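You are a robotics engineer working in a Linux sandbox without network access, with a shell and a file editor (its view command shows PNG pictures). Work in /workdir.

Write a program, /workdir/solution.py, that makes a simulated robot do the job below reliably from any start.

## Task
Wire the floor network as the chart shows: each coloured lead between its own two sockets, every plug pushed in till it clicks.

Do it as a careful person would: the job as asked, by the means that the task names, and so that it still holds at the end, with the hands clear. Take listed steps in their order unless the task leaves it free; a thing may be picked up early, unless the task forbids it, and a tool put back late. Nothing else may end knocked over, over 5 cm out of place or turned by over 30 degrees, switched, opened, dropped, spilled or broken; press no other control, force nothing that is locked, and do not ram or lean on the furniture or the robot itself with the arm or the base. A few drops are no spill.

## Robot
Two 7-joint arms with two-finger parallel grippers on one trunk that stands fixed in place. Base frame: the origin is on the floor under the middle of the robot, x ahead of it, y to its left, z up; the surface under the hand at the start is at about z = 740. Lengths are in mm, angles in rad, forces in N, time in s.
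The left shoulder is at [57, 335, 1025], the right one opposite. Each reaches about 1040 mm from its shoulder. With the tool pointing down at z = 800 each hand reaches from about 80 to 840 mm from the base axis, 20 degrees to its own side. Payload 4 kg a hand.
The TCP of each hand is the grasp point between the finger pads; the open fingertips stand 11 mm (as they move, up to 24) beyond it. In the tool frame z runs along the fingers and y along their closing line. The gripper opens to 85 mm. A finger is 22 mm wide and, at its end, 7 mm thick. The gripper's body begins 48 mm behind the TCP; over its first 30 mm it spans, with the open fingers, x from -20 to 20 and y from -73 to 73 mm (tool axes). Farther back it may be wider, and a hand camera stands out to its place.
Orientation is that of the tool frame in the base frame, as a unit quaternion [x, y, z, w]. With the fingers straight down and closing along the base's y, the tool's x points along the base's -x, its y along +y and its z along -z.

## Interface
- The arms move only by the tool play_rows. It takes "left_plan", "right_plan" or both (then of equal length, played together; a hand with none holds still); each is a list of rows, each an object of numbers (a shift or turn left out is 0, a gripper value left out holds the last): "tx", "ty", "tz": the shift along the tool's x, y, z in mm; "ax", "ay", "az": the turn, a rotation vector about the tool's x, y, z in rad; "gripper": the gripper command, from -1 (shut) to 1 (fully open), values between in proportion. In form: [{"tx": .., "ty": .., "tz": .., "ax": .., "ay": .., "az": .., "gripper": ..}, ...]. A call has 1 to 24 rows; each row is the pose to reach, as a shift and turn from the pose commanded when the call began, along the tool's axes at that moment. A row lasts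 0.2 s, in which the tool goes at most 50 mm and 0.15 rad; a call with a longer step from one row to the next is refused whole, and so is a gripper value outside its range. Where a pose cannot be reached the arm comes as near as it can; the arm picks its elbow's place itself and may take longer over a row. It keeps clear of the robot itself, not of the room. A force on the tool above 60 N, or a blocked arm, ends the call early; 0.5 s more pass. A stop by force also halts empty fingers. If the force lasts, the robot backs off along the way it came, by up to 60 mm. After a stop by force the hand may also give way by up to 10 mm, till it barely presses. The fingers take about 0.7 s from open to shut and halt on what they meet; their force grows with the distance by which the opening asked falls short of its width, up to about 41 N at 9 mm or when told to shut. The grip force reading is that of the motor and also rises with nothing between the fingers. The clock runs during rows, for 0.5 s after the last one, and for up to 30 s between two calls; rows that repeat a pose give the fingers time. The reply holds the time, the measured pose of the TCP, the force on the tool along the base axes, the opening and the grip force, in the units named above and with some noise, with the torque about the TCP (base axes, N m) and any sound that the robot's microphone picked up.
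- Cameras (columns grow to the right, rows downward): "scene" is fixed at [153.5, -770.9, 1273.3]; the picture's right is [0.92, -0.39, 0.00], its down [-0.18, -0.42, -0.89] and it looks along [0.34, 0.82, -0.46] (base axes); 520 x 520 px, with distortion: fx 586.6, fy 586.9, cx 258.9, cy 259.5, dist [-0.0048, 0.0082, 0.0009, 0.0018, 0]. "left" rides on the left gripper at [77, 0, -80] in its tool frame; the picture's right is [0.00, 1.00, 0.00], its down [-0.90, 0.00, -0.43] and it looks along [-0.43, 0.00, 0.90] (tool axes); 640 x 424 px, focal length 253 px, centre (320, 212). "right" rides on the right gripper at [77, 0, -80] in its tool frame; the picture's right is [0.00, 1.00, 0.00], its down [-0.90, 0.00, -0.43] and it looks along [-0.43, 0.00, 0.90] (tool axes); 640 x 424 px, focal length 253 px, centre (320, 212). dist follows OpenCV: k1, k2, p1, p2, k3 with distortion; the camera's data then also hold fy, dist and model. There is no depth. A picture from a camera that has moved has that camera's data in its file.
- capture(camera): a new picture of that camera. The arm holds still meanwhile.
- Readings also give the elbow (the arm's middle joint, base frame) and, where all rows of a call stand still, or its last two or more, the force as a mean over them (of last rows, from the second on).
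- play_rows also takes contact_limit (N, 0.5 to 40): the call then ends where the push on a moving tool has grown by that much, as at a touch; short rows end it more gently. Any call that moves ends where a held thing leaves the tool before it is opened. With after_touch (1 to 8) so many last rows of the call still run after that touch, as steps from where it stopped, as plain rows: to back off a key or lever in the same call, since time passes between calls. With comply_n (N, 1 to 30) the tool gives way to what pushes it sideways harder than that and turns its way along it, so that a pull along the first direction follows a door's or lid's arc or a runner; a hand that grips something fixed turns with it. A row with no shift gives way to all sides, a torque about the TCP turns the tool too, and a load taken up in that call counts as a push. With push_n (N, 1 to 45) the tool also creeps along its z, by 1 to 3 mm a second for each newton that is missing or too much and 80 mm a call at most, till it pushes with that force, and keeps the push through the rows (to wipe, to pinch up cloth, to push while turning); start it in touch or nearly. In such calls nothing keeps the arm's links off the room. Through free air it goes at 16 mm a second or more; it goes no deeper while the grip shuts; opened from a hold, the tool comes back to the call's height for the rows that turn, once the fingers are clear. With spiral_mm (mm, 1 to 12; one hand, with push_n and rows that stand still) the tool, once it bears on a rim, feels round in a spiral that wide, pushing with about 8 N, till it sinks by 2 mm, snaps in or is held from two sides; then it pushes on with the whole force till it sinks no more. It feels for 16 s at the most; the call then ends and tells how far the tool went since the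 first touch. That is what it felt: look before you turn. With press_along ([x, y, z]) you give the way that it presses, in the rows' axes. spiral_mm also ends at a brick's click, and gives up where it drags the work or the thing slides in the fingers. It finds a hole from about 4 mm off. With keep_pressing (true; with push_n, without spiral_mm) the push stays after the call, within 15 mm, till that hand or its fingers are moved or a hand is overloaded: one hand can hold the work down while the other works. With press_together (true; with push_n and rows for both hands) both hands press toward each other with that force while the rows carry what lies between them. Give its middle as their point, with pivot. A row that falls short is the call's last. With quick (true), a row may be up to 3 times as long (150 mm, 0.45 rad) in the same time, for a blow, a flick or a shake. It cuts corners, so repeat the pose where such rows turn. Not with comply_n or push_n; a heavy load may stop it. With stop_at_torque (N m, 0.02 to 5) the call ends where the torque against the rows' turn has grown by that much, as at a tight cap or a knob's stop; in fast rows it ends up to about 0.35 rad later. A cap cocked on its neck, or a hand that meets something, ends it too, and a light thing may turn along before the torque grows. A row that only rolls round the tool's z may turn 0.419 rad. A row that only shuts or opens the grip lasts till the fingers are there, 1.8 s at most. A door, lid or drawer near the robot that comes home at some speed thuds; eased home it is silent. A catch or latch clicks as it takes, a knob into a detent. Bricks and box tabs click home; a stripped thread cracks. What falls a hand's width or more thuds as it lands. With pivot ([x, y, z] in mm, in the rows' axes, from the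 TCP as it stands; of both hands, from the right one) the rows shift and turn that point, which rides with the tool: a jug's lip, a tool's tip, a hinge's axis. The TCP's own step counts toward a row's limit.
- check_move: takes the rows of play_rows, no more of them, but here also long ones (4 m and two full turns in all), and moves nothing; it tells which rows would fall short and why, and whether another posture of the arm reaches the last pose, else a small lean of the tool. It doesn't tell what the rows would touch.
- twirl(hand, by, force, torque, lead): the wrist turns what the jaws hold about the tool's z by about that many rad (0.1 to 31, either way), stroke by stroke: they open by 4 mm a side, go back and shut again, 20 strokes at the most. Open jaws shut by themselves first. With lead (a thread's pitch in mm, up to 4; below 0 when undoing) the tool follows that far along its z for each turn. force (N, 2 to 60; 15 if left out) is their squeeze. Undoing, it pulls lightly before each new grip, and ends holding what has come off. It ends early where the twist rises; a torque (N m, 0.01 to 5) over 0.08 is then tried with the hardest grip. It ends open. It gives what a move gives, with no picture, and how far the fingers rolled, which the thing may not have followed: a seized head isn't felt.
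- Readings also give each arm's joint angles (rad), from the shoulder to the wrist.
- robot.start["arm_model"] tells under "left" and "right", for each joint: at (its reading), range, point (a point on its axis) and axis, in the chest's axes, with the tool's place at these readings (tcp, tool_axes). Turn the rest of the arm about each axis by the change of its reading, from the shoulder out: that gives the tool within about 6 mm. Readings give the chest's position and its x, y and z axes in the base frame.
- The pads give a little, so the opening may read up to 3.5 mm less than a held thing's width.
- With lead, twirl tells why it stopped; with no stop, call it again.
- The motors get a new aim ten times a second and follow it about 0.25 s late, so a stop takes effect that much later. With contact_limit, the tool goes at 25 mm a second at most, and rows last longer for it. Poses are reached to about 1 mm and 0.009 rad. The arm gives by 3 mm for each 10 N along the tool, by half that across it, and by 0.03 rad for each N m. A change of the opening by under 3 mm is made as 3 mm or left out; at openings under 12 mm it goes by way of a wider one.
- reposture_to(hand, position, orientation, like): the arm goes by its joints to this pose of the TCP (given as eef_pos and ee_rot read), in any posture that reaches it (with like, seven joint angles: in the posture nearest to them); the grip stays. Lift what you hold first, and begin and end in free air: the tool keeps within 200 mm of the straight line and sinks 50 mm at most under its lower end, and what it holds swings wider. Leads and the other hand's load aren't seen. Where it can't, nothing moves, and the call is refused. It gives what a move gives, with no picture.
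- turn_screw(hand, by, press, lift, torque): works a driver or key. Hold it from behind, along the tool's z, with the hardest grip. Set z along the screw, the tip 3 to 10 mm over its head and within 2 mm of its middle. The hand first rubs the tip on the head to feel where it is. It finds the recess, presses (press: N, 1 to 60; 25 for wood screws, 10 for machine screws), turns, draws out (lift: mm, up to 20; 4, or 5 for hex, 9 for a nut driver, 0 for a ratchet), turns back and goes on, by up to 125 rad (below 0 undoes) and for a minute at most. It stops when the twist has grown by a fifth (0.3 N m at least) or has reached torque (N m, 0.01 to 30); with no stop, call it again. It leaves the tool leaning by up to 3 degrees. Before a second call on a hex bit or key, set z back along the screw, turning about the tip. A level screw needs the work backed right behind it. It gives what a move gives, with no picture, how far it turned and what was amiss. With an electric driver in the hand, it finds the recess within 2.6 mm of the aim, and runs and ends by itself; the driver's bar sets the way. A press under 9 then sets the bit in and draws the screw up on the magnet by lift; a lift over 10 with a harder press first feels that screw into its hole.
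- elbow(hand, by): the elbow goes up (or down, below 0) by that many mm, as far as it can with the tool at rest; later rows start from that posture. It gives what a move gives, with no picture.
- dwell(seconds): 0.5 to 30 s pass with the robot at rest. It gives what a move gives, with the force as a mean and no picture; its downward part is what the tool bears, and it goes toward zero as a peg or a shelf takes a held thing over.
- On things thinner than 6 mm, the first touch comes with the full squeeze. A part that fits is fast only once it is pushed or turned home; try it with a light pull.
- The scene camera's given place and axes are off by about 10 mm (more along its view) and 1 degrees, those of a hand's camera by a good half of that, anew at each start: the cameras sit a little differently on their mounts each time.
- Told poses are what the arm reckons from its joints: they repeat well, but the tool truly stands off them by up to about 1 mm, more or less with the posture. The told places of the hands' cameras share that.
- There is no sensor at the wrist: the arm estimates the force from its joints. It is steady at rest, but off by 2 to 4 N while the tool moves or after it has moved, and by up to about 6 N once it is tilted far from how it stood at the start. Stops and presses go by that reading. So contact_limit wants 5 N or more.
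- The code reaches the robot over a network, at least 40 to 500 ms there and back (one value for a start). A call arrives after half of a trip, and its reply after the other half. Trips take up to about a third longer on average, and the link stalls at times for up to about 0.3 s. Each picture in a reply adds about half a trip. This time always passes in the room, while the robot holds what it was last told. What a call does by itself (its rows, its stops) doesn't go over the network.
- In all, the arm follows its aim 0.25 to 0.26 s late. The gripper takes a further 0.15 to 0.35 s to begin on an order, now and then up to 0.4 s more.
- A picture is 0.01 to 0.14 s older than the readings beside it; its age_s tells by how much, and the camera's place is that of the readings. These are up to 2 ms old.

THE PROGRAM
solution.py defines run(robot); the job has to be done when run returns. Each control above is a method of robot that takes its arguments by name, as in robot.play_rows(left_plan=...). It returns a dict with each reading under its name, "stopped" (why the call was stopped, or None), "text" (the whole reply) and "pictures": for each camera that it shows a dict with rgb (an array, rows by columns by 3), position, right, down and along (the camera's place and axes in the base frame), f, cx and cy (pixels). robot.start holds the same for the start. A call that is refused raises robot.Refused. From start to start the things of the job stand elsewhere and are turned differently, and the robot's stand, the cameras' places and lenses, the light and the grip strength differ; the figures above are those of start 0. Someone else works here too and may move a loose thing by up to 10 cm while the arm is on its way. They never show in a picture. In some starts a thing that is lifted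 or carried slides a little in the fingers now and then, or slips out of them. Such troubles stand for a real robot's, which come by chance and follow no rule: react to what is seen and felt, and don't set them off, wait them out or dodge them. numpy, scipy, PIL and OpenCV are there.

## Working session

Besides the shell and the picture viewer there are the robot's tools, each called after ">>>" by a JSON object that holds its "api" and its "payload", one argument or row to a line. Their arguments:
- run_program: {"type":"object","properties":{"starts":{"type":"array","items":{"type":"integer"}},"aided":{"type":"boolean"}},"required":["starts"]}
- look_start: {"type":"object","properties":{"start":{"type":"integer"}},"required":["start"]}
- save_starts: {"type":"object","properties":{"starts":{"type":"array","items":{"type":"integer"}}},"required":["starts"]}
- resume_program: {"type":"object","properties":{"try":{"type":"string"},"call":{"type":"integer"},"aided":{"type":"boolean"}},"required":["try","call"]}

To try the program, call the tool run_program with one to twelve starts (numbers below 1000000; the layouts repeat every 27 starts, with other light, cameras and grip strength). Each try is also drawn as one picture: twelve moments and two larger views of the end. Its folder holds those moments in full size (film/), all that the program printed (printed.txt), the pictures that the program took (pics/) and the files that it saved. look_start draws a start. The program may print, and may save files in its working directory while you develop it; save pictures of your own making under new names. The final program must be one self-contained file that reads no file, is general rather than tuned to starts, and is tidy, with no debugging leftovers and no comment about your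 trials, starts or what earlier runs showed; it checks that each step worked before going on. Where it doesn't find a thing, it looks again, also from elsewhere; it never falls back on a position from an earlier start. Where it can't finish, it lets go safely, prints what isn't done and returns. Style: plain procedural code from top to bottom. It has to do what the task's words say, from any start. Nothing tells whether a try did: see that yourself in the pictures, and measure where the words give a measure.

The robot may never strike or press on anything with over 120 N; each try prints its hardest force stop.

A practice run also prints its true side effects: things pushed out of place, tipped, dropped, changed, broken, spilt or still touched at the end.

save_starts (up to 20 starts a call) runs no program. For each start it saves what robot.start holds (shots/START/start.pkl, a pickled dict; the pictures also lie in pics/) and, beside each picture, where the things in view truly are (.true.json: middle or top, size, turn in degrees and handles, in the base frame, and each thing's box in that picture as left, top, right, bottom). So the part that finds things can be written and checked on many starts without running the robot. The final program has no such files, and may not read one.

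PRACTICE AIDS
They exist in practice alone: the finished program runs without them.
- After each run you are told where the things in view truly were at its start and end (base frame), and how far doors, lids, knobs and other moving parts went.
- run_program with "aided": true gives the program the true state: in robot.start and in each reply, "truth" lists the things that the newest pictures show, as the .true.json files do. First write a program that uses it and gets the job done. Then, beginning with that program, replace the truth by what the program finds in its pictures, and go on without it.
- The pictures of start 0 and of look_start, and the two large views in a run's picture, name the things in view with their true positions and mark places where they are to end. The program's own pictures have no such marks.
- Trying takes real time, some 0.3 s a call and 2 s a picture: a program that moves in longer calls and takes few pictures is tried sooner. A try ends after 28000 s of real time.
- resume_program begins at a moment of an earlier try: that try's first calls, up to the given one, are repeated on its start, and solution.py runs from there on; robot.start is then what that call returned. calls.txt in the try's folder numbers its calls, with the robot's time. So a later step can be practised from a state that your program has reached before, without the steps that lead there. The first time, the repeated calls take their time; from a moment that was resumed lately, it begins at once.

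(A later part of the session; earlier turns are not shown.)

View /workdir/view/scene0.png

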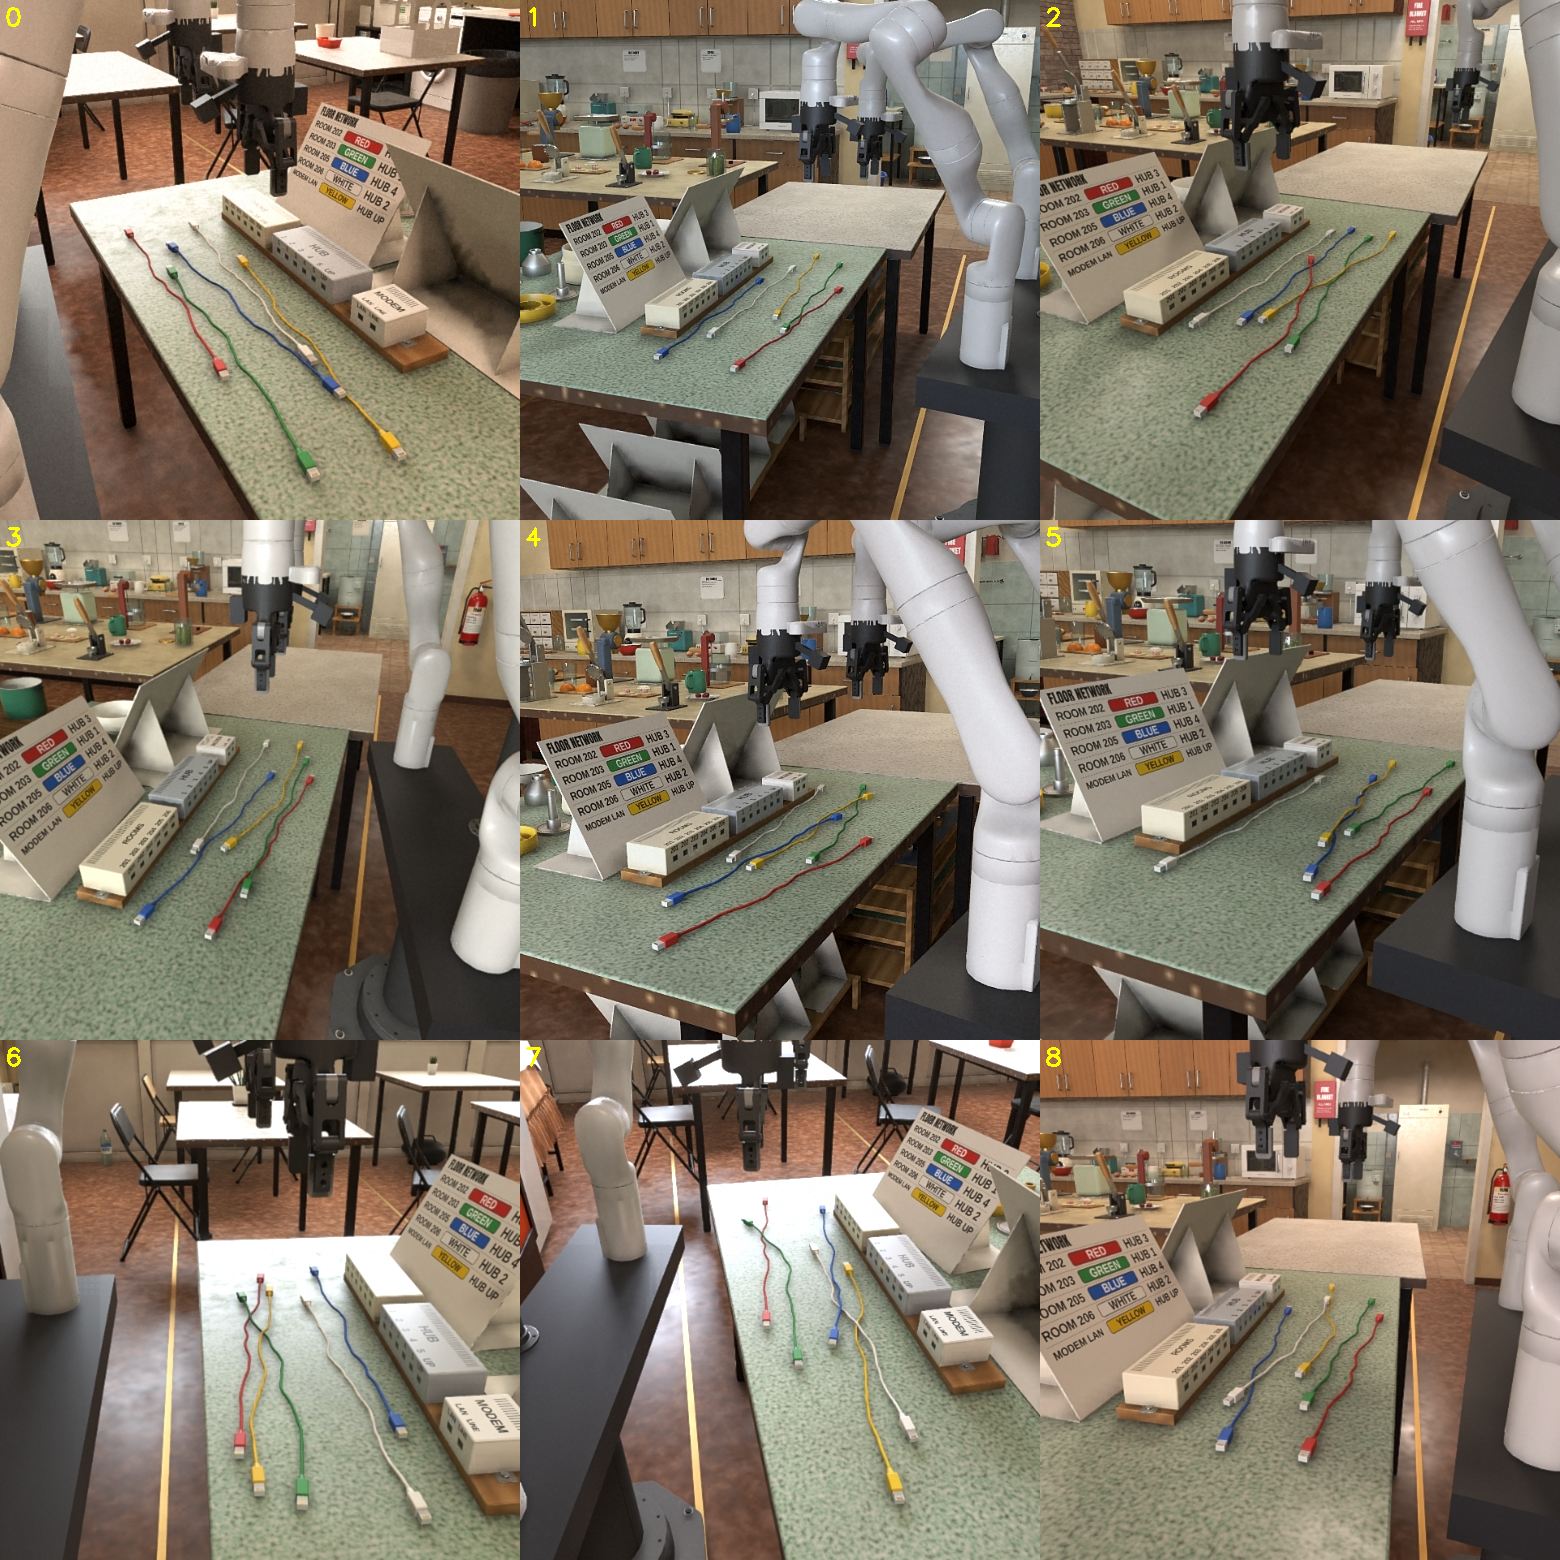

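View /workdir/view/scene1.png

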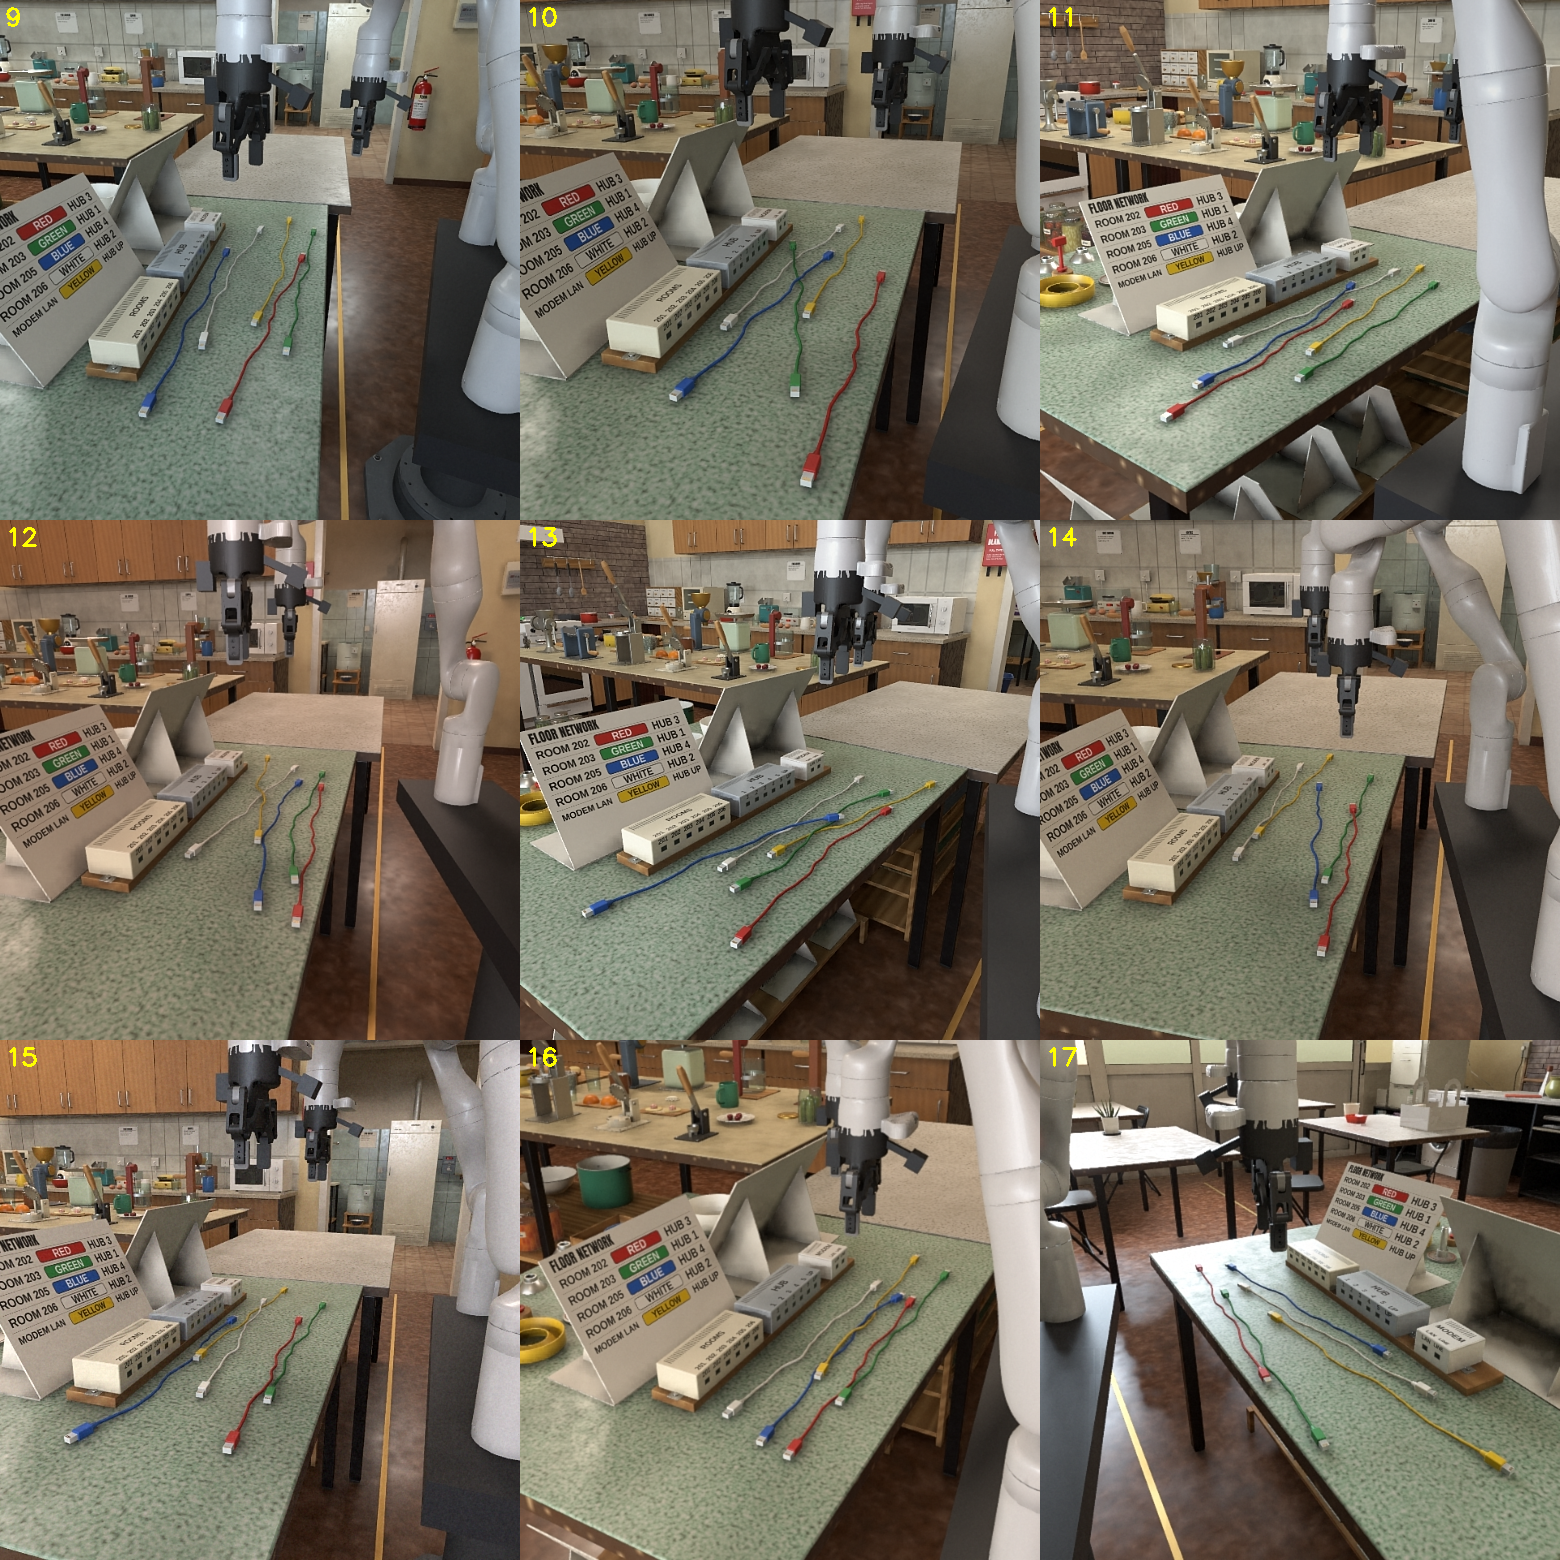

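View /workdir/view/scene2.png

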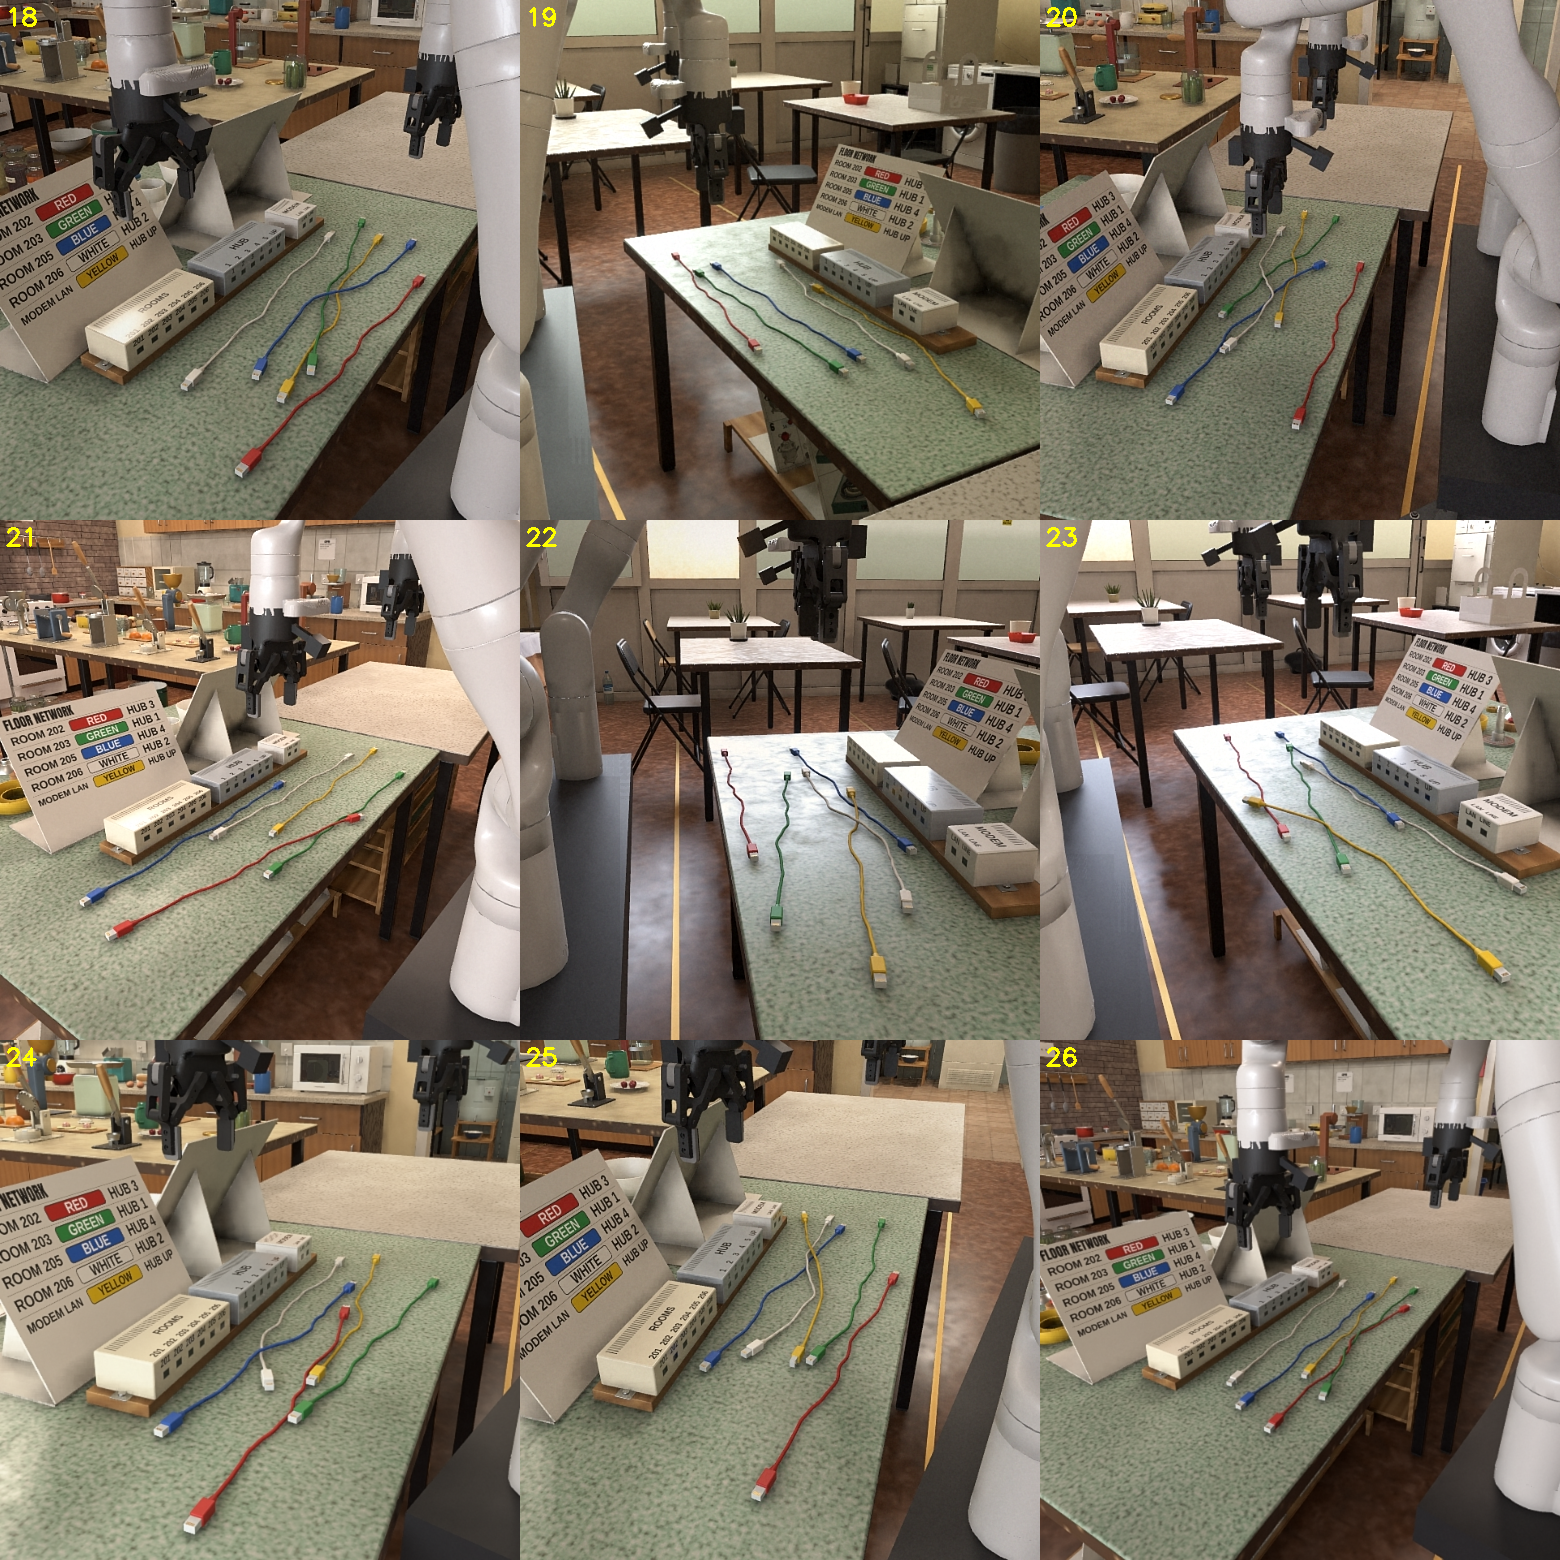

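```bash
cd /workdir; python3 -c "
import json,pickle,numpy as np
for s in range(30):
    d=pickle.load(open(f'shots/{s}/start.pkl','rb'))
    th={}
    for c in ['scene','left','right']:
        for t in json.load(open(f'shots/{s}/pics/000_{c}.true.json'))['things']:
            th[(t['name'],tuple(t['centre']))]=t
    print(s,'L',d['left_eef_pos'],'R',d['right_eef_pos'],'chest',d['chest position'], 'f',d['pictures']['left']['f'],d['pictures']['right']['f'], d['pictures']['left'].get('dist'),d['pictures']['left']['rgb'].shape)
    print('    ',' '.join(f\"{k[0][:2]}({k[1][0]:.0f},{k[1][1]:.0f},{k[1][2]:.0f},{t['yaw']:.0f})\" for k,t in sorted(th.items()) if 'lead' not in k[0]))
"
```

```text
0 L [463.8, 282.8, 1052.6] R [454.8, -68.8, 1025.4] chest [-0.1, 0.2, 1024.8] f 252.8 252.8 None (424, 640, 3)
     bl(416,330,747,9) bl(504,-198,747,-171) gr(385,222,747,2) gr(405,-313,747,179) re(346,436,747,4) re(371,-98,747,179) wh(491,419,747,1) wh(505,-116,747,-179) wi(813,288,862,-86) ye(517,-326,747,179) ye(529,209,747,-1)
1 L [426.6, 337.4, 1098.8] R [449.2, -96.0, 1041.2] chest [-0.0, 0.1, 1024.7] f 252.8 252.8 None (424, 640, 3)
     bl(661,591,747,5) bl(703,58,747,-175) gr(491,350,747,7) gr(558,-181,747,-173) re(479,40,747,179) re(491,574,747,-1) wh(624,445,747,5) wh(671,-88,747,-175) ye(545,280,747,12) ye(656,-243,747,-168)
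2 L [475.4, 437.2, 1058.7] R [486.9, -539.3, 1017.7] chest [-0.0, 0.0, 1024.7] f 252.8 252.8 None (424, 640, 3)
     bl(556,405,747,8) bl(628,-126,747,-172) gr(436,423,747,13) gr(559,-97,747,-176) re(446,613,747,6) re(607,111,747,-148) wh(621,460,747,5) wh(664,-73,747,-175) ye(518,-157,747,-169) ye(527,375,747,1)
3 L [429.1, 164.5, 1105.8] R [429.3, -166.4, 1088.7] chest [0.1, 0.1, 1024.7] f 252.8 252.8 None (424, 640, 3)
     bl(447,-171,747,163) bl(603,341,747,-17) gr(357,-274,747,170) gr(445,255,747,-6) re(343,-164,747,165) re(483,352,747,-13) wh(483,-379,747,171) wh(563,150,747,-10) ye(379,-381,747,175) ye(499,134,747,-29)
4 L [509.5, 188.6, 1024.5] R [520.2, -156.7, 1030.2] chest [0.1, 0.1, 1024.9] f 252.8 252.8 None (424, 640, 3)
     bl(573,405,747,0) bl(578,-129,747,174) gr(485,118,747,9) gr(651,-389,747,-159) re(444,-16,747,179) re(481,518,747,-4) wh(616,194,747,13) wh(740,-326,747,-166) wi(853,234,862,-82) ye(556,206,747,3) ye(600,-323,747,170)
5 L [464.0, 282.9, 1060.3] R [498.8, -215.6, 1014.9] chest [0.1, -0.1, 1024.8] f 252.8 252.8 None (424, 640, 3)
     bl(327,340,747,16) bl(479,-173,747,-164) gr(363,139,747,2) gr(383,-395,747,-178) re(283,382,747,6) re(342,-150,747,-174) se(814,-182,873,97) wh(524,437,747,5) wh(570,-96,747,-175) ye(378,210,747,13) ye(496,-310,747,-165)
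6 L [425.9, 172.2, 1106.2] R [423.2, -179.6, 1103.5] chest [0.1, 0.0, 1024.8] f 252.8 252.8 None (424, 640, 3)
     bl(574,-118,747,179) bl(585,417,747,-1) gr(415,306,747,6) gr(422,-224,747,169) re(361,-130,747,170) re(465,394,747,-12) wh(535,273,747,1) wh(545,-262,747,-179) ye(375,-197,747,176) ye(473,328,747,-9)
7 L [445.9, 440.8, 1087.6] R [375.8, -2.8, 1084.0] chest [-0.1, -0.1, 1024.9] f 252.8 252.8 None (424, 640, 3)
     bl(506,20,747,169) bl(513,554,747,2) gr(325,473,747,34) gr(442,-37,747,-175) re(361,604,747,2) re(386,70,747,-178) wh(483,336,747,12) wh(597,-184,747,-169) wi(777,443,862,-70) ye(552,250,747,9) ye(562,-282,747,-174)
8 L [435.8, 325.0, 1112.9] R [446.2, -109.8, 1059.9] chest [-0.0, -0.0, 1025.1] f 252.8 252.8 None (424, 640, 3)
     bl(451,469,747,13) bl(575,-51,747,-167) gr(384,333,747,3) gr(407,-202,747,-178) re(341,450,747,2) re(362,-85,747,-178) wh(493,364,747,-5) wh(515,-169,747,-170) wi(765,325,862,-85) ye(428,235,747,-3) ye(538,-283,747,-164)
9 L [474.8, 387.5, 1081.8] R [373.8, -41.1, 1032.5] chest [-0.1, 0.2, 1024.7] f 252.8 252.8 None (424, 640, 3)
     bl(553,571,747,13) bl(674,50,747,-167) gr(402,352,747,11) gr(500,-173,747,-169) re(440,536,747,5) re(482,3,747,-175) wh(551,399,747,19) wh(648,-125,747,-175) wi(844,434,862,-80) ye(486,294,747,3) ye(593,-229,747,-166)
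10 L [456.3, 294.9, 1084.6] R [373.9, -39.6, 1038.7] chest [0.2, -0.1, 1024.9] f 252.8 252.8 None (424, 640, 3)
     bl(481,480,747,1) bl(491,-54,747,177) gr(353,405,747,24) gr(587,-76,747,-151) re(271,536,747,9) re(355,8,747,-171) wh(525,294,747,5) wh(536,-239,747,-180) wi(764,363,862,-78) ye(423,198,747,9) ye(510,-328,747,-162)
11 L [404.8, 218.1, 1112.3] R [418.1, -191.2, 1097.4] chest [-0.1, 0.1, 1024.7] f 252.8 252.8 None (424, 640, 3)
     bl(526,429,747,5) bl(626,-96,747,-163) gr(419,301,747,8) gr(491,-229,747,-172) re(484,526,747,8) re(563,-3,747,-171) wh(604,290,747,1) wh(611,-246,747,-179) ye(473,213,747,11) ye(578,-311,747,-169)
12 L [541.9, 45.7, 1110.3] R [468.9, -416.8, 1086.7] chest [-0.0, 0.0, 1024.9] f 252.8 252.8 None (424, 640, 3)
     bl(438,-408,747,159) bl(511,118,747,1) gr(371,-482,747,168) gr(455,43,747,3) re(380,-378,747,172) re(450,153,747,-7) se(800,-522,873,78) wh(449,-528,747,158) wh(643,-29,747,-21) ye(525,-94,747,-1) ye(533,-626,747,178)
13 L [445.9, 110.7, 1105.6] R [480.7, -253.6, 1077.2] chest [0.1, 0.1, 1025.0] f 252.8 252.8 None (424, 640, 3)
     bl(487,-82,752,131) bl(750,377,747,-22) gr(407,-275,747,142) gr(563,227,747,-23) re(384,-170,747,157) re(503,349,747,-7) se(790,-368,873,76) wh(490,-343,747,166) wh(616,177,747,-14) ye(306,-379,747,153) ye(549,96,747,-19)
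14 L [374.8, 30.1, 1017.0] R [455.1, -297.5, 1079.4] chest [-0.0, 0.1, 1024.8] f 252.8 252.8 None (424, 640, 3)
     bl(420,153,747,3) bl(452,-381,747,-177) gr(326,-459,747,172) gr(403,71,747,-8) re(365,-249,747,-176) re(394,285,747,-6) se(772,-429,873,82) wh(515,-529,747,173) wh(578,3,747,-7) ye(440,-621,747,168) ye(555,-99,747,-12)
15 L [447.8, 308.1, 1109.9] R [447.0, -107.6, 1081.5] chest [-0.1, 0.0, 1024.8] f 252.8 252.8 None (424, 640, 3)
     bl(612,531,747,-11) bl(614,-1,747,176) gr(407,329,747,8) gr(440,-206,747,-178) re(411,475,747,6) re(465,-57,747,-174) wh(515,350,747,9) wh(596,-179,747,-171) ye(581,-316,747,178) ye(587,219,747,4)
16 L [376.1, 5.0, 1048.6] R [524.2, -372.4, 1013.3] chest [0.1, -0.0, 1025.0] f 252.8 252.8 None (424, 640, 3)
     bl(379,-323,747,158) bl(462,203,747,-5) gr(304,-469,747,172) gr(378,61,747,-8) re(348,-313,747,173) re(409,219,747,-6) se(728,-434,873,83) wh(438,-366,747,169) wh(540,159,747,-11) ye(387,-532,747,173) ye(439,0,747,-1)
17 L [490.4, 343.7, 1078.2] R [446.3, -110.1, 1041.4] chest [0.0, -0.1, 1024.8] f 252.8 252.8 None (424, 640, 3)
     bl(455,487,747,24) bl(676,0,747,-156) gr(418,329,747,8) gr(493,-201,747,-172) re(371,505,747,8) re(445,-24,747,-172) wh(470,351,747,25) wh(699,-133,747,-155) wi(836,412,862,-72) ye(510,182,747,23) ye(719,-310,747,-157)
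18 L [480.8, 457.8, 1036.7] R [375.2, -26.7, 1017.3] chest [0.1, 0.0, 1024.9] f 252.8 252.8 None (424, 640, 3)
     bl(413,347,747,25) bl(459,-174,747,-169) gr(363,284,747,33) gr(601,-195,747,-154) re(300,484,747,7) re(368,-46,747,-173) wh(469,433,747,15) wh(611,-83,747,-165) wi(763,433,862,-71) ye(352,356,747,20) ye(525,-146,747,-165)
19 L [417.0, 348.8, 1097.8] R [373.6, -37.3, 1061.4] chest [-0.3, 0.2, 1024.9] f 252.8 252.8 None (424, 640, 3)
     bl(494,472,747,14) bl(619,-48,747,-166) gr(445,440,747,14) gr(572,-80,747,-166) re(415,576,747,5) re(463,43,747,-175) wh(642,436,747,4) wh(692,-93,747,-176) ye(669,263,747,15) ye(722,-261,747,173)
20 L [457.0, 294.3, 1029.7] R [447.4, -106.2, 1084.6] chest [-0.1, 0.0, 1024.7] f 252.8 252.8 None (424, 640, 3)
     bl(453,-126,747,150) bl(587,387,747,-6) gr(465,-401,747,176) gr(592,115,747,-10) re(363,-139,747,178) re(380,396,747,-2) wh(548,230,747,-16) wh(585,-289,747,174) wi(835,215,862,-92) ye(483,123,747,7) ye(551,-407,747,-172)
21 L [462.4, 284.9, 1039.8] R [444.8, -116.4, 1114.9] chest [0.0, -0.0, 1024.7] f 252.8 252.8 None (424, 640, 3)
     bl(608,563,747,4) bl(645,30,747,-176) gr(431,311,747,2) gr(446,-224,747,-178) re(419,52,747,159) re(508,579,747,-7) wh(595,287,747,2) wh(613,-247,747,-178) ye(514,198,747,7) ye(581,-332,747,-173)
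22 L [514.5, 176.1, 1039.3] R [418.2, -190.2, 1072.2] chest [0.1, -0.0, 1024.8] f 252.8 252.8 None (424, 640, 3)
     bl(542,380,747,4) bl(580,-154,747,-176) gr(343,-307,747,165) gr(482,210,747,-15) re(347,-125,747,177) re(378,409,747,-3) wh(512,-304,747,161) wh(525,222,747,-6) wi(844,152,862,-90) ye(424,-427,747,164) ye(577,86,747,-13)
23 L [467.7, 277.0, 1067.0] R [438.3, -141.1, 1087.1] chest [0.0, -0.2, 1025.0] f 252.8 252.8 None (424, 640, 3)
     bl(580,464,747,3) bl(601,-70,747,178) gr(459,-164,747,168) gr(567,360,747,-13) re(410,-41,747,176) re(450,492,747,-4) wh(563,232,747,10) wh(651,-296,747,-172) ye(399,86,749,37) ye(518,-420,747,-179)
24 L [500.0, 372.5, 1045.4] R [375.0, -31.0, 1051.6] chest [-0.0, 0.1, 1024.9] f 252.8 252.8 None (424, 640, 3)
     bl(444,494,747,8) bl(510,-35,747,-171) gr(340,375,747,4) gr(402,-157,747,-174) re(312,588,747,13) re(457,74,747,-157) wh(421,336,747,43) wh(602,-156,747,-164) wi(715,384,862,-76) ye(376,285,747,12) ye(552,-218,747,-159)
25 L [478.3, 256.8, 1075.1] R [428.2, -167.6, 1096.6] chest [-0.0, -0.1, 1024.8] f 252.8 252.8 None (424, 640, 3)
     bl(501,257,747,2) bl(525,-277,747,-177) gr(370,165,747,-4) gr(458,-359,747,-166) re(317,414,747,3) re(348,-120,747,-176) wh(461,199,747,-11) wh(567,-311,747,-173) wi(728,298,862,-77) ye(395,183,747,-49) ye(623,-295,747,-91)
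26 L [498.3, 380.7, 1027.5] R [375.7, -28.2, 1038.2] chest [0.1, -0.0, 1024.9] f 252.8 252.8 None (424, 640, 3)
     bl(496,447,747,8) bl(567,-83,747,-172) gr(405,336,747,20) gr(494,-186,747,-179) re(417,459,747,9) re(459,-69,747,171) wh(561,410,747,12) wh(676,-112,747,-168) wi(857,410,862,-85) ye(469,303,747,11) ye(575,-221,747,-169)
27 L [562.6, 425.2, 1022.7] R [455.0, -66.0, 1023.9] chest [-0.1, 0.2, 1024.7] f 252.8 252.8 None (424, 640, 3)
     bl(416,330,747,9) bl(504,-198,747,-171) gr(385,222,747,2) gr(405,-313,747,179) re(346,436,747,4) re(371,-98,747,179) wh(491,419,747,1) wh(505,-116,747,-179) wi(813,288,862,-86) ye(517,-326,747,179) ye(529,209,747,-1)
28 L [456.0, 296.2, 1052.3] R [375.8, -25.6, 1118.3] chest [-0.0, 0.1, 1025.0] f 252.8 252.8 None (424, 640, 3)
     bl(661,591,747,5) bl(703,57,747,-175) gr(492,350,747,7) gr(558,-181,747,-173) re(479,39,747,179) re(491,574,747,-1) wh(624,445,747,5) wh(671,-88,747,-175) ye(546,280,747,12) ye(656,-243,747,-168)
29 L [440.0, 320.0, 1068.4] R [376.0, -15.9, 1096.4] chest [0.0, 0.1, 1024.7] f 252.8 252.8 None (424, 640, 3)
     bl(556,405,747,8) bl(628,-126,747,-172) gr(436,423,747,13) gr(559,-97,747,-176) re(446,613,747,6) re(607,111,747,-148) wh(621,460,747,5) wh(664,-73,747,-175) ye(518,-157,747,-169) ye(527,375,747,1)
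```

```bash
cd /workdir; grep -ho '"name": "se[^}]*' shots/5/pics/*.true.json | head -3; python3 -c "
import cv2,numpy as np
for g in range(3):
    ims=[]
    for s in range(g*4,g*4+4):
        r=[]
        for c in ['left','right']:
            im=cv2.imread(f'shots/{s}/pics/000_{c}.png')[::-1,::-1].copy(); cv2.putText(im,str(s),(5,25),0,0.8,(0,255,255),2); r.append(im)
        ims.append(np.hstack(r))
    cv2.imwrite(f'view/hand{g}.png',np.vstack(ims))
"
```

```text
"name": "separator leaflet", "centre": [814.0, -182.0, 873.0], "size": [420.0, 193.0, 265.0], "yaw": 97.0, "tilt": 0, "foot_top_z": [740.0, 1005.0], "box": [0, 280, 186, 424]
"name": "separator leaflet", "centre": [814.0, -182.0, 873.0], "size": [420.0, 193.0, 265.0], "yaw": 97.0, "tilt": 0, "foot_top_z": [740.0, 1005.0], "box": [204, 268, 522, 424]
"name": "separator leaflet", "centre": [814.0, -182.0, 873.0], "size": [420.0, 193.0, 265.0], "yaw": 97.0, "tilt": 0, "foot_top_z": [740.0, 1005.0], "box": [161, 124, 271, 247]
```

View /workdir/view/hand0.png

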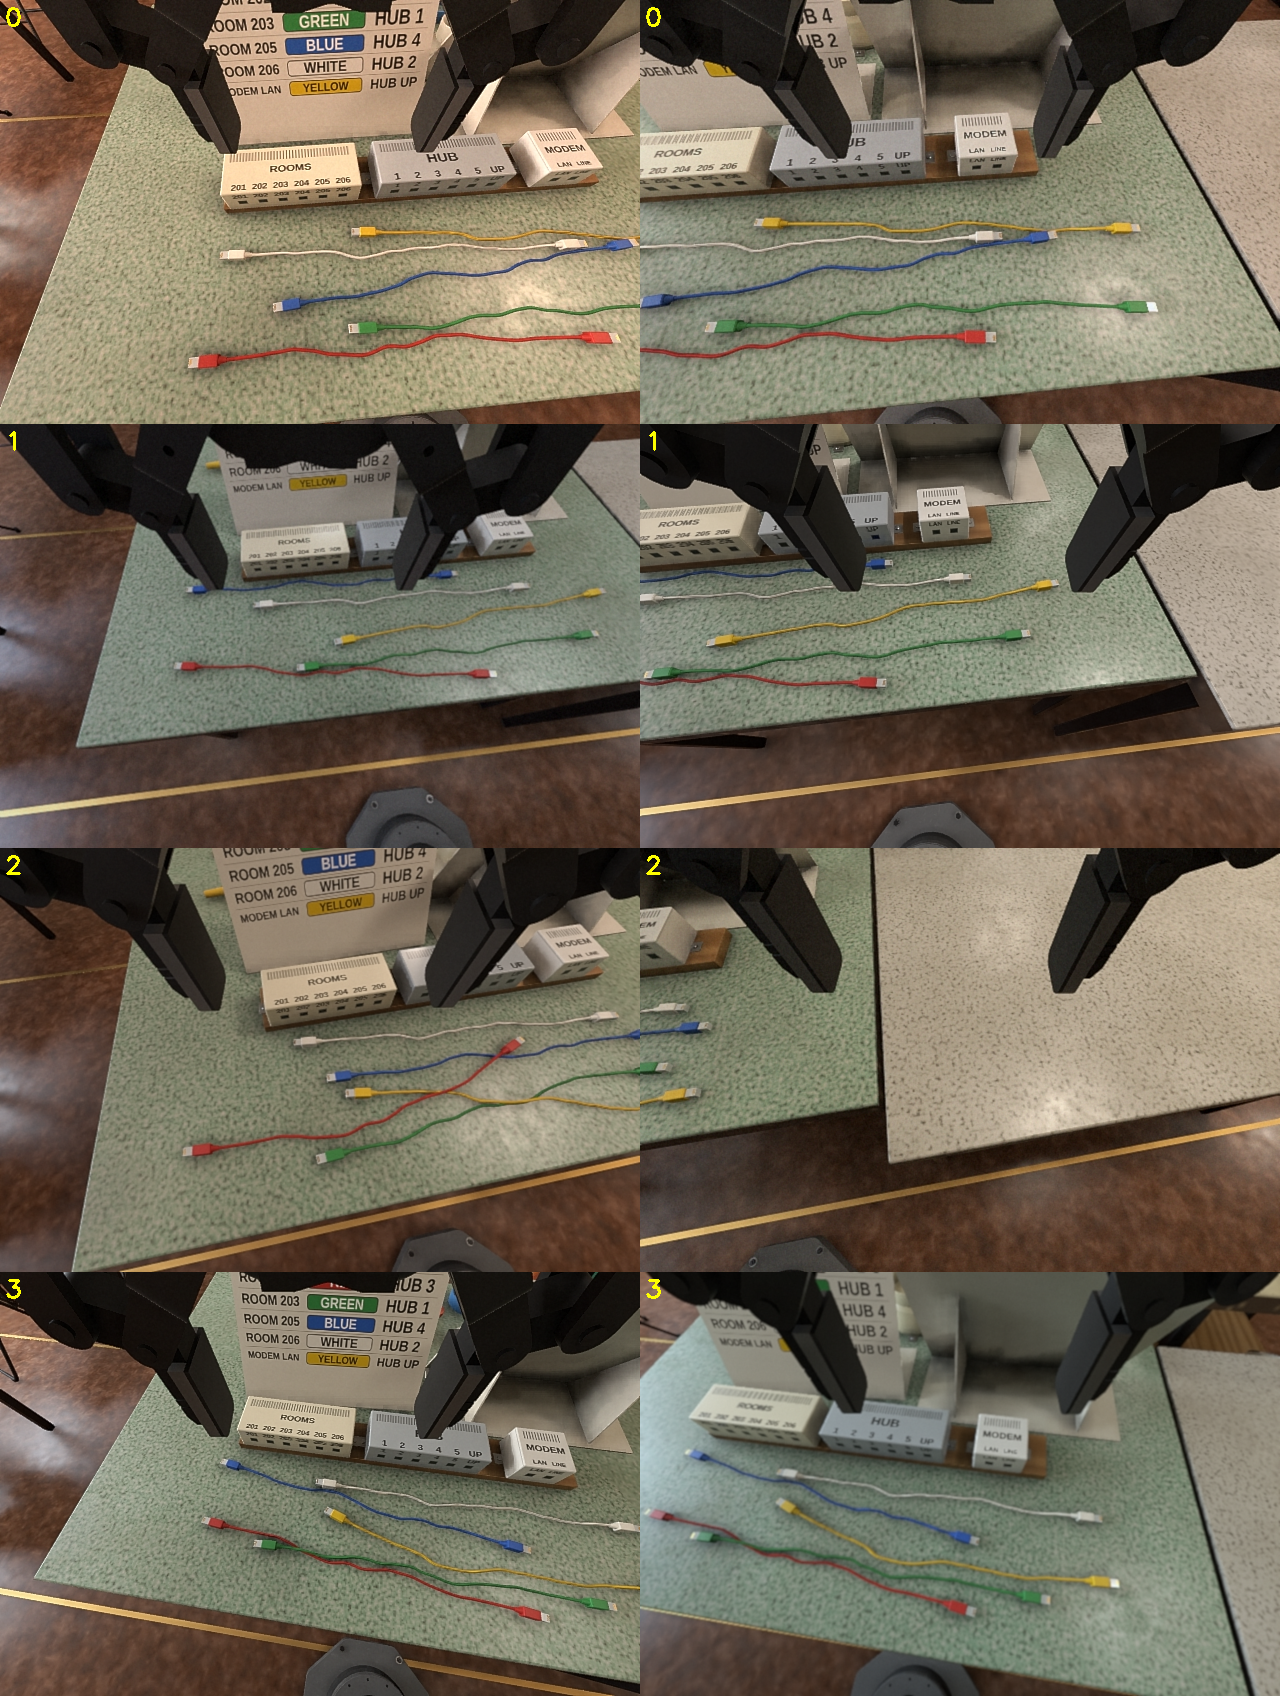

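```bash
mkdir -p /workdir/dev && cd /workdir && cat > dev/base.py <<'EOF'
import pickle, time
import numpy as np
import cv2
from scipy.spatial.transform import Rotation as Rot

S = {}
LOG = []

def tool_rot(yaw, pitch=0.0, roll=0.0):
    """fingers down; -x of tool along heading yaw; pitch>0: fingers lean forward"""
    R0 = np.diag([-1.0, 1.0, -1.0])
    return Rot.from_euler('ZYX', [yaw, -pitch, roll]).as_matrix() @ R0

def pose(hand):
    r = S['r']
    return np.array(r[hand + '_eef_pos'], float), Rot.from_quat(r[hand + '_ee_rot']).as_matrix()

def rows_to(hand, p, R, grip=None, step=40.0, astep=0.13, n=None):
    p0, R0 = pose(hand)
    d = R0.T @ (np.asarray(p, float) - p0)
    a = Rot.from_matrix(R0.T @ R).as_rotvec()
    if n is None:
        n = max(1, int(np.ceil(max(np.linalg.norm(d) / step, np.linalg.norm(a) / astep))))
    rows = []
    for i in range(1, n + 1):
        f = i / n
        row = dict(zip(('tx', 'ty', 'tz', 'ax', 'ay', 'az'), map(float, np.r_[d * f, a * f])))
        if grip is not None:
            row['gripper'] = grip
        rows.append(row)
    return rows

def play(robot, hand, rows, **kw):
    t = time.time()
    r = robot.play_rows(**{hand + '_plan': rows}, **kw)
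    S['r'] = r
    print('   play', hand, len(rows), kw, 't', r['time_s'], 'pos', r[hand + '_eef_pos'], 'F', r[hand + '_force'], 'w', r[hand + '_width'], r[hand+'_grip_force'], 'stop', r['stopped'], list(r.get('pictures', {})), round(time.time() - t, 1), [ (k,v) for k,v in r.items() if 'sound' in k])
    return r

def move(robot, hand, p, R, grip=None, step=40.0, **kw):
    while True:
        rows = rows_to(hand, p, R, grip, step)
        r = play(robot, hand, rows[:24], **kw)
        if len(rows) <= 24 or r['stopped']:
            return r

def snap(robot, cam, name=None):
    t = time.time()
    r = robot.capture(camera=cam)
    S['r'] = {**S['r'], **r}
    print('   snap', cam, name, round(time.time() - t, 1))
    if name:
        pickle.dump(r, open(name + '.pkl', 'wb'))
    return r
EOF
cat > dev/e1.py <<'EOF'
def run(robot):
    S['r'] = robot.start
    print(robot.start.keys())
    r = move(robot, 'left', [520, 280, 900], tool_rot(0.07))
    print(r['text']); print(r.keys())
    r = snap(robot, 'left', 'a1'); print(r['text']); print(r.keys())
    move(robot, 'left', [560, 280, 830], tool_rot(0.07))
    snap(robot, 'left', 'a2')
    move(robot, 'left', [570, 280, 790], tool_rot(0.07))
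    snap(robot, 'left', 'a3')
    snap(robot, 'scene', 'a3s')
    move(robot, 'left', [570, 280, 790], tool_rot(0.07, 0.6))
    snap(robot, 'left', 'a4')
    move(robot, 'left', [450, 280, 850], tool_rot(0.07, 0.))
    move(robot, 'left', [346, 436, 800], tool_rot(1.64, 0.))
    snap(robot, 'left', 'a5')
    move(robot, 'left', [346, 436, 775], tool_rot(1.64, 0.))
    snap(robot, 'left', 'a6')
    move(robot, 'left', [385, 436, 785], tool_rot(0.07, 0.))
    snap(robot, 'left', 'a7')
    move(robot, 'left', [346, 436, 790], tool_rot(0.07, 0.7))
    snap(robot, 'left', 'a8')
    move(robot, 'left', [346, 436, 800], tool_rot(-1.5, 0.0))
    move(robot, 'left', [346, 440, 790], tool_rot(-1.5, 0.5))
    snap(robot, 'left', 'a9')
    snap(robot, 'scene', 'a9s')
EOF
cat dev/base.py dev/e1.py > solution.py
```

```text
(no output)
```

>>> {"api": "run_program", "payload": {
  "starts": [0],
  "aided": true
}}

```text
start 0: the program ran to its end; ended at 28 s after 22 calls; force stops 0; side effects: none; picture: runs/003_start0/film.png
truly, at the start (base frame, mm): red lead middle [363.0, 169.0, 743.0]; red plug middle [346.0, 436.0, 747.0], turned 4.0 degrees; red plug middle [371.0, -98.0, 747.0], turned 179.0 degrees; green lead middle [402.0, -46.0, 743.0]; green plug middle [385.0, 222.0, 747.0], turned 2.0 degrees; green plug middle [405.0, -313.0, 747.0], turned 179.0 degrees; yellow lead middle [523.0, -58.0, 743.0]; yellow plug middle [529.0, 209.0, 747.0], turned -1.0 degrees; yellow plug middle [517.0, -326.0, 747.0], turned 179.0 degrees; blue lead middle [460.0, 66.0, 743.0]; blue plug middle [416.0, 330.0, 747.0], turned 9.0 degrees; blue plug middle [504.0, -198.0, 747.0], turned -171.0 degrees; white lead middle [498.0, 151.0, 743.0]; white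 plug middle [491.0, 419.0, 747.0], turned 1.0 degrees; white plug middle [505.0, -116.0, 747.0], turned -179.0 degrees; wiring chart middle [813.0, 288.0, 862.0], turned -86.0 degrees
truly, at the end (base frame, mm): red lead middle [363.0, 169.0, 743.0]; red plug middle [346.0, 436.0, 747.0], turned 4.0 degrees; red plug middle [371.0, -98.0, 747.0], turned 179.0 degrees; green lead middle [402.0, -46.0, 743.0]; green plug middle [385.0, 222.0, 747.0], turned 2.0 degrees; green plug middle [405.0, -313.0, 747.0], turned 179.0 degrees; yellow lead middle [523.0, -58.0, 743.0]; yellow plug middle [529.0, 209.0, 747.0], turned -1.0 degrees; yellow plug middle [517.0, -326.0, 747.0], turned 179.0 degrees; blue lead middle [460.0, 66.0, 743.0]; blue plug middle [416.0, 330.0, 747.0], turned 9.0 degrees; blue plug middle [504.0, -198.0, 747.0], turned -171.0 degrees; white lead middle [498.0, 151.0, 743.0]; white plug middle [491.0, 419.0, 747.0], turned 1.0 degrees; white plug middle [505.0, -116.0, 747.0], turned -179.0 degrees; separator leaflet middle [816.0, -135.0, 873.0], turned 94.0 degrees
1.4, 0.5, 1.1] w 85.1 0.2 stop None [] 1.6 []
time_s: 1.8
left_eef_pos: [520.3, 279.5, 900.3]
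left_ee_rot: [-0.036, 0.999, 0.001, -0.001]
left_force: [1.4, 0.5, 1.1]
left_torque: [-0.22, 0.52, 0.03]
left_width: 85.1
left_grip_force: 0.2
left_joint angles: [-0.375, 0.649, -0.773, 1.653, 0.508, 1.054, 2.515]
left_elbow: [291.0, 428.1, 1363.1]
right_eef_pos: [454.9, -68.8, 1025.5]
right_ee_rot: [0.0, 1.0, 0.0, 0.0]
right_force: [0.1, 0.1, 0.0]
right_torque: [-0.01, -0.01, 0.04]
right_width: 85.1
right_grip_force: 0.1
right_joint angles: [0.412, 0.428, -0.262, 1.395, 0.112, 1.332, 2.463]
right_elbow: [221.0, -265.9, 1408.1]
left joints allow a turn about the tool's z of: [1.047, -6.283]
chest position: [-0.1, 0.2, 1024.8]
chest axes: [[1.0, 0.0, 0.0], [0.0, 1.0, 0.0], [0.0, 0.0, 1.0]]
dict_keys(['stopped', 'text', 'time_s', 'left_eef_pos', 'left_ee_rot', 'left_force', 'left_torque', 'left_width', 'left_grip_force', 'left_joint angles', 'left_elbow', 'right_eef_pos', 'right_ee_rot', 'right_force', 'right_torque', 'right_width', 'right_grip_force', 'right_joint angles', 'right_elbow', "left joints allow a turn about the tool's z of", 'chest position', 'chest axes', 'truth', 'pictures'])
   snap left a1 0.7
taken
dict_keys(['stopped', 'text', 'taken', 'truth', 'pictures'])
   play left 3 {} t 3.2 pos [560.1, 279.8, 829.5] F [-0.1, -0.7, 0.2] w 85.1 0.1 stop None [] 1.1 []
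   snap left a2 0.6
   play left 2 {} t 4.4 pos [566.3, 280.9, 792.6] F [-7.5, 0.7, 4.6] w 86.5 2.6 stop None [] 1.0 []
   snap left a3 0.5
   snap scene a3s 0.7
   play left 5 {} t 7.5 pos [562.9, 279.8, 781.8] F [-16.8, -1.6, -4.9] w 86.0 1.5 stop None [] 2.7 []
   snap left a4 0.8
   play left 5 {} t 11.1 pos [459.2, 281.2, 854.3] F [0.3, 1.4, 0.0] w 85.1 0.0 stop None [] 2.7 []
   play left 13 {} t 14.3 pos [346.3, 435.3, 800.2] F [1.0, 0.2, 0.2] w 85.1 0.2 stop None [] 2.8 []
   snap left a5 0.5
   play left 1 {} t 15.3 pos [345.5, 435.8, 774.8] F [0.7, 0.0, 1.0] w 85.1 0.1 stop None [] 0.7 []
   snap left a6 0.5
   play left 13 {} t 18.8 pos [385.3, 436.5, 784.9] F [0.6, -0.3, 0.6] w 85.1 0.1 stop None [] 2.9 []
   snap left a7 3.1
   play left 6 {} t 22.2 pos [367.6, 436.3, 787.7] F [-0.4, 0.1, 0.0] w 85.1 0.2 stop None [] 2.9 []
   snap left a8 0.6
   play left 13 {} t 26.4 pos [350.3, 433.9, 797.8] F [0.7, 0.6, 0.8] w 85.1 0.1 stop None [] 3.7 []
   play left 5 {} t 27.2 pos [349.9, 433.2, 797.9] F [0.7, 0.8, 0.9] w 85.1 0.1 stop None [] 1.0 []
   snap left a9 0.6
   snap scene a9s 0.7
```

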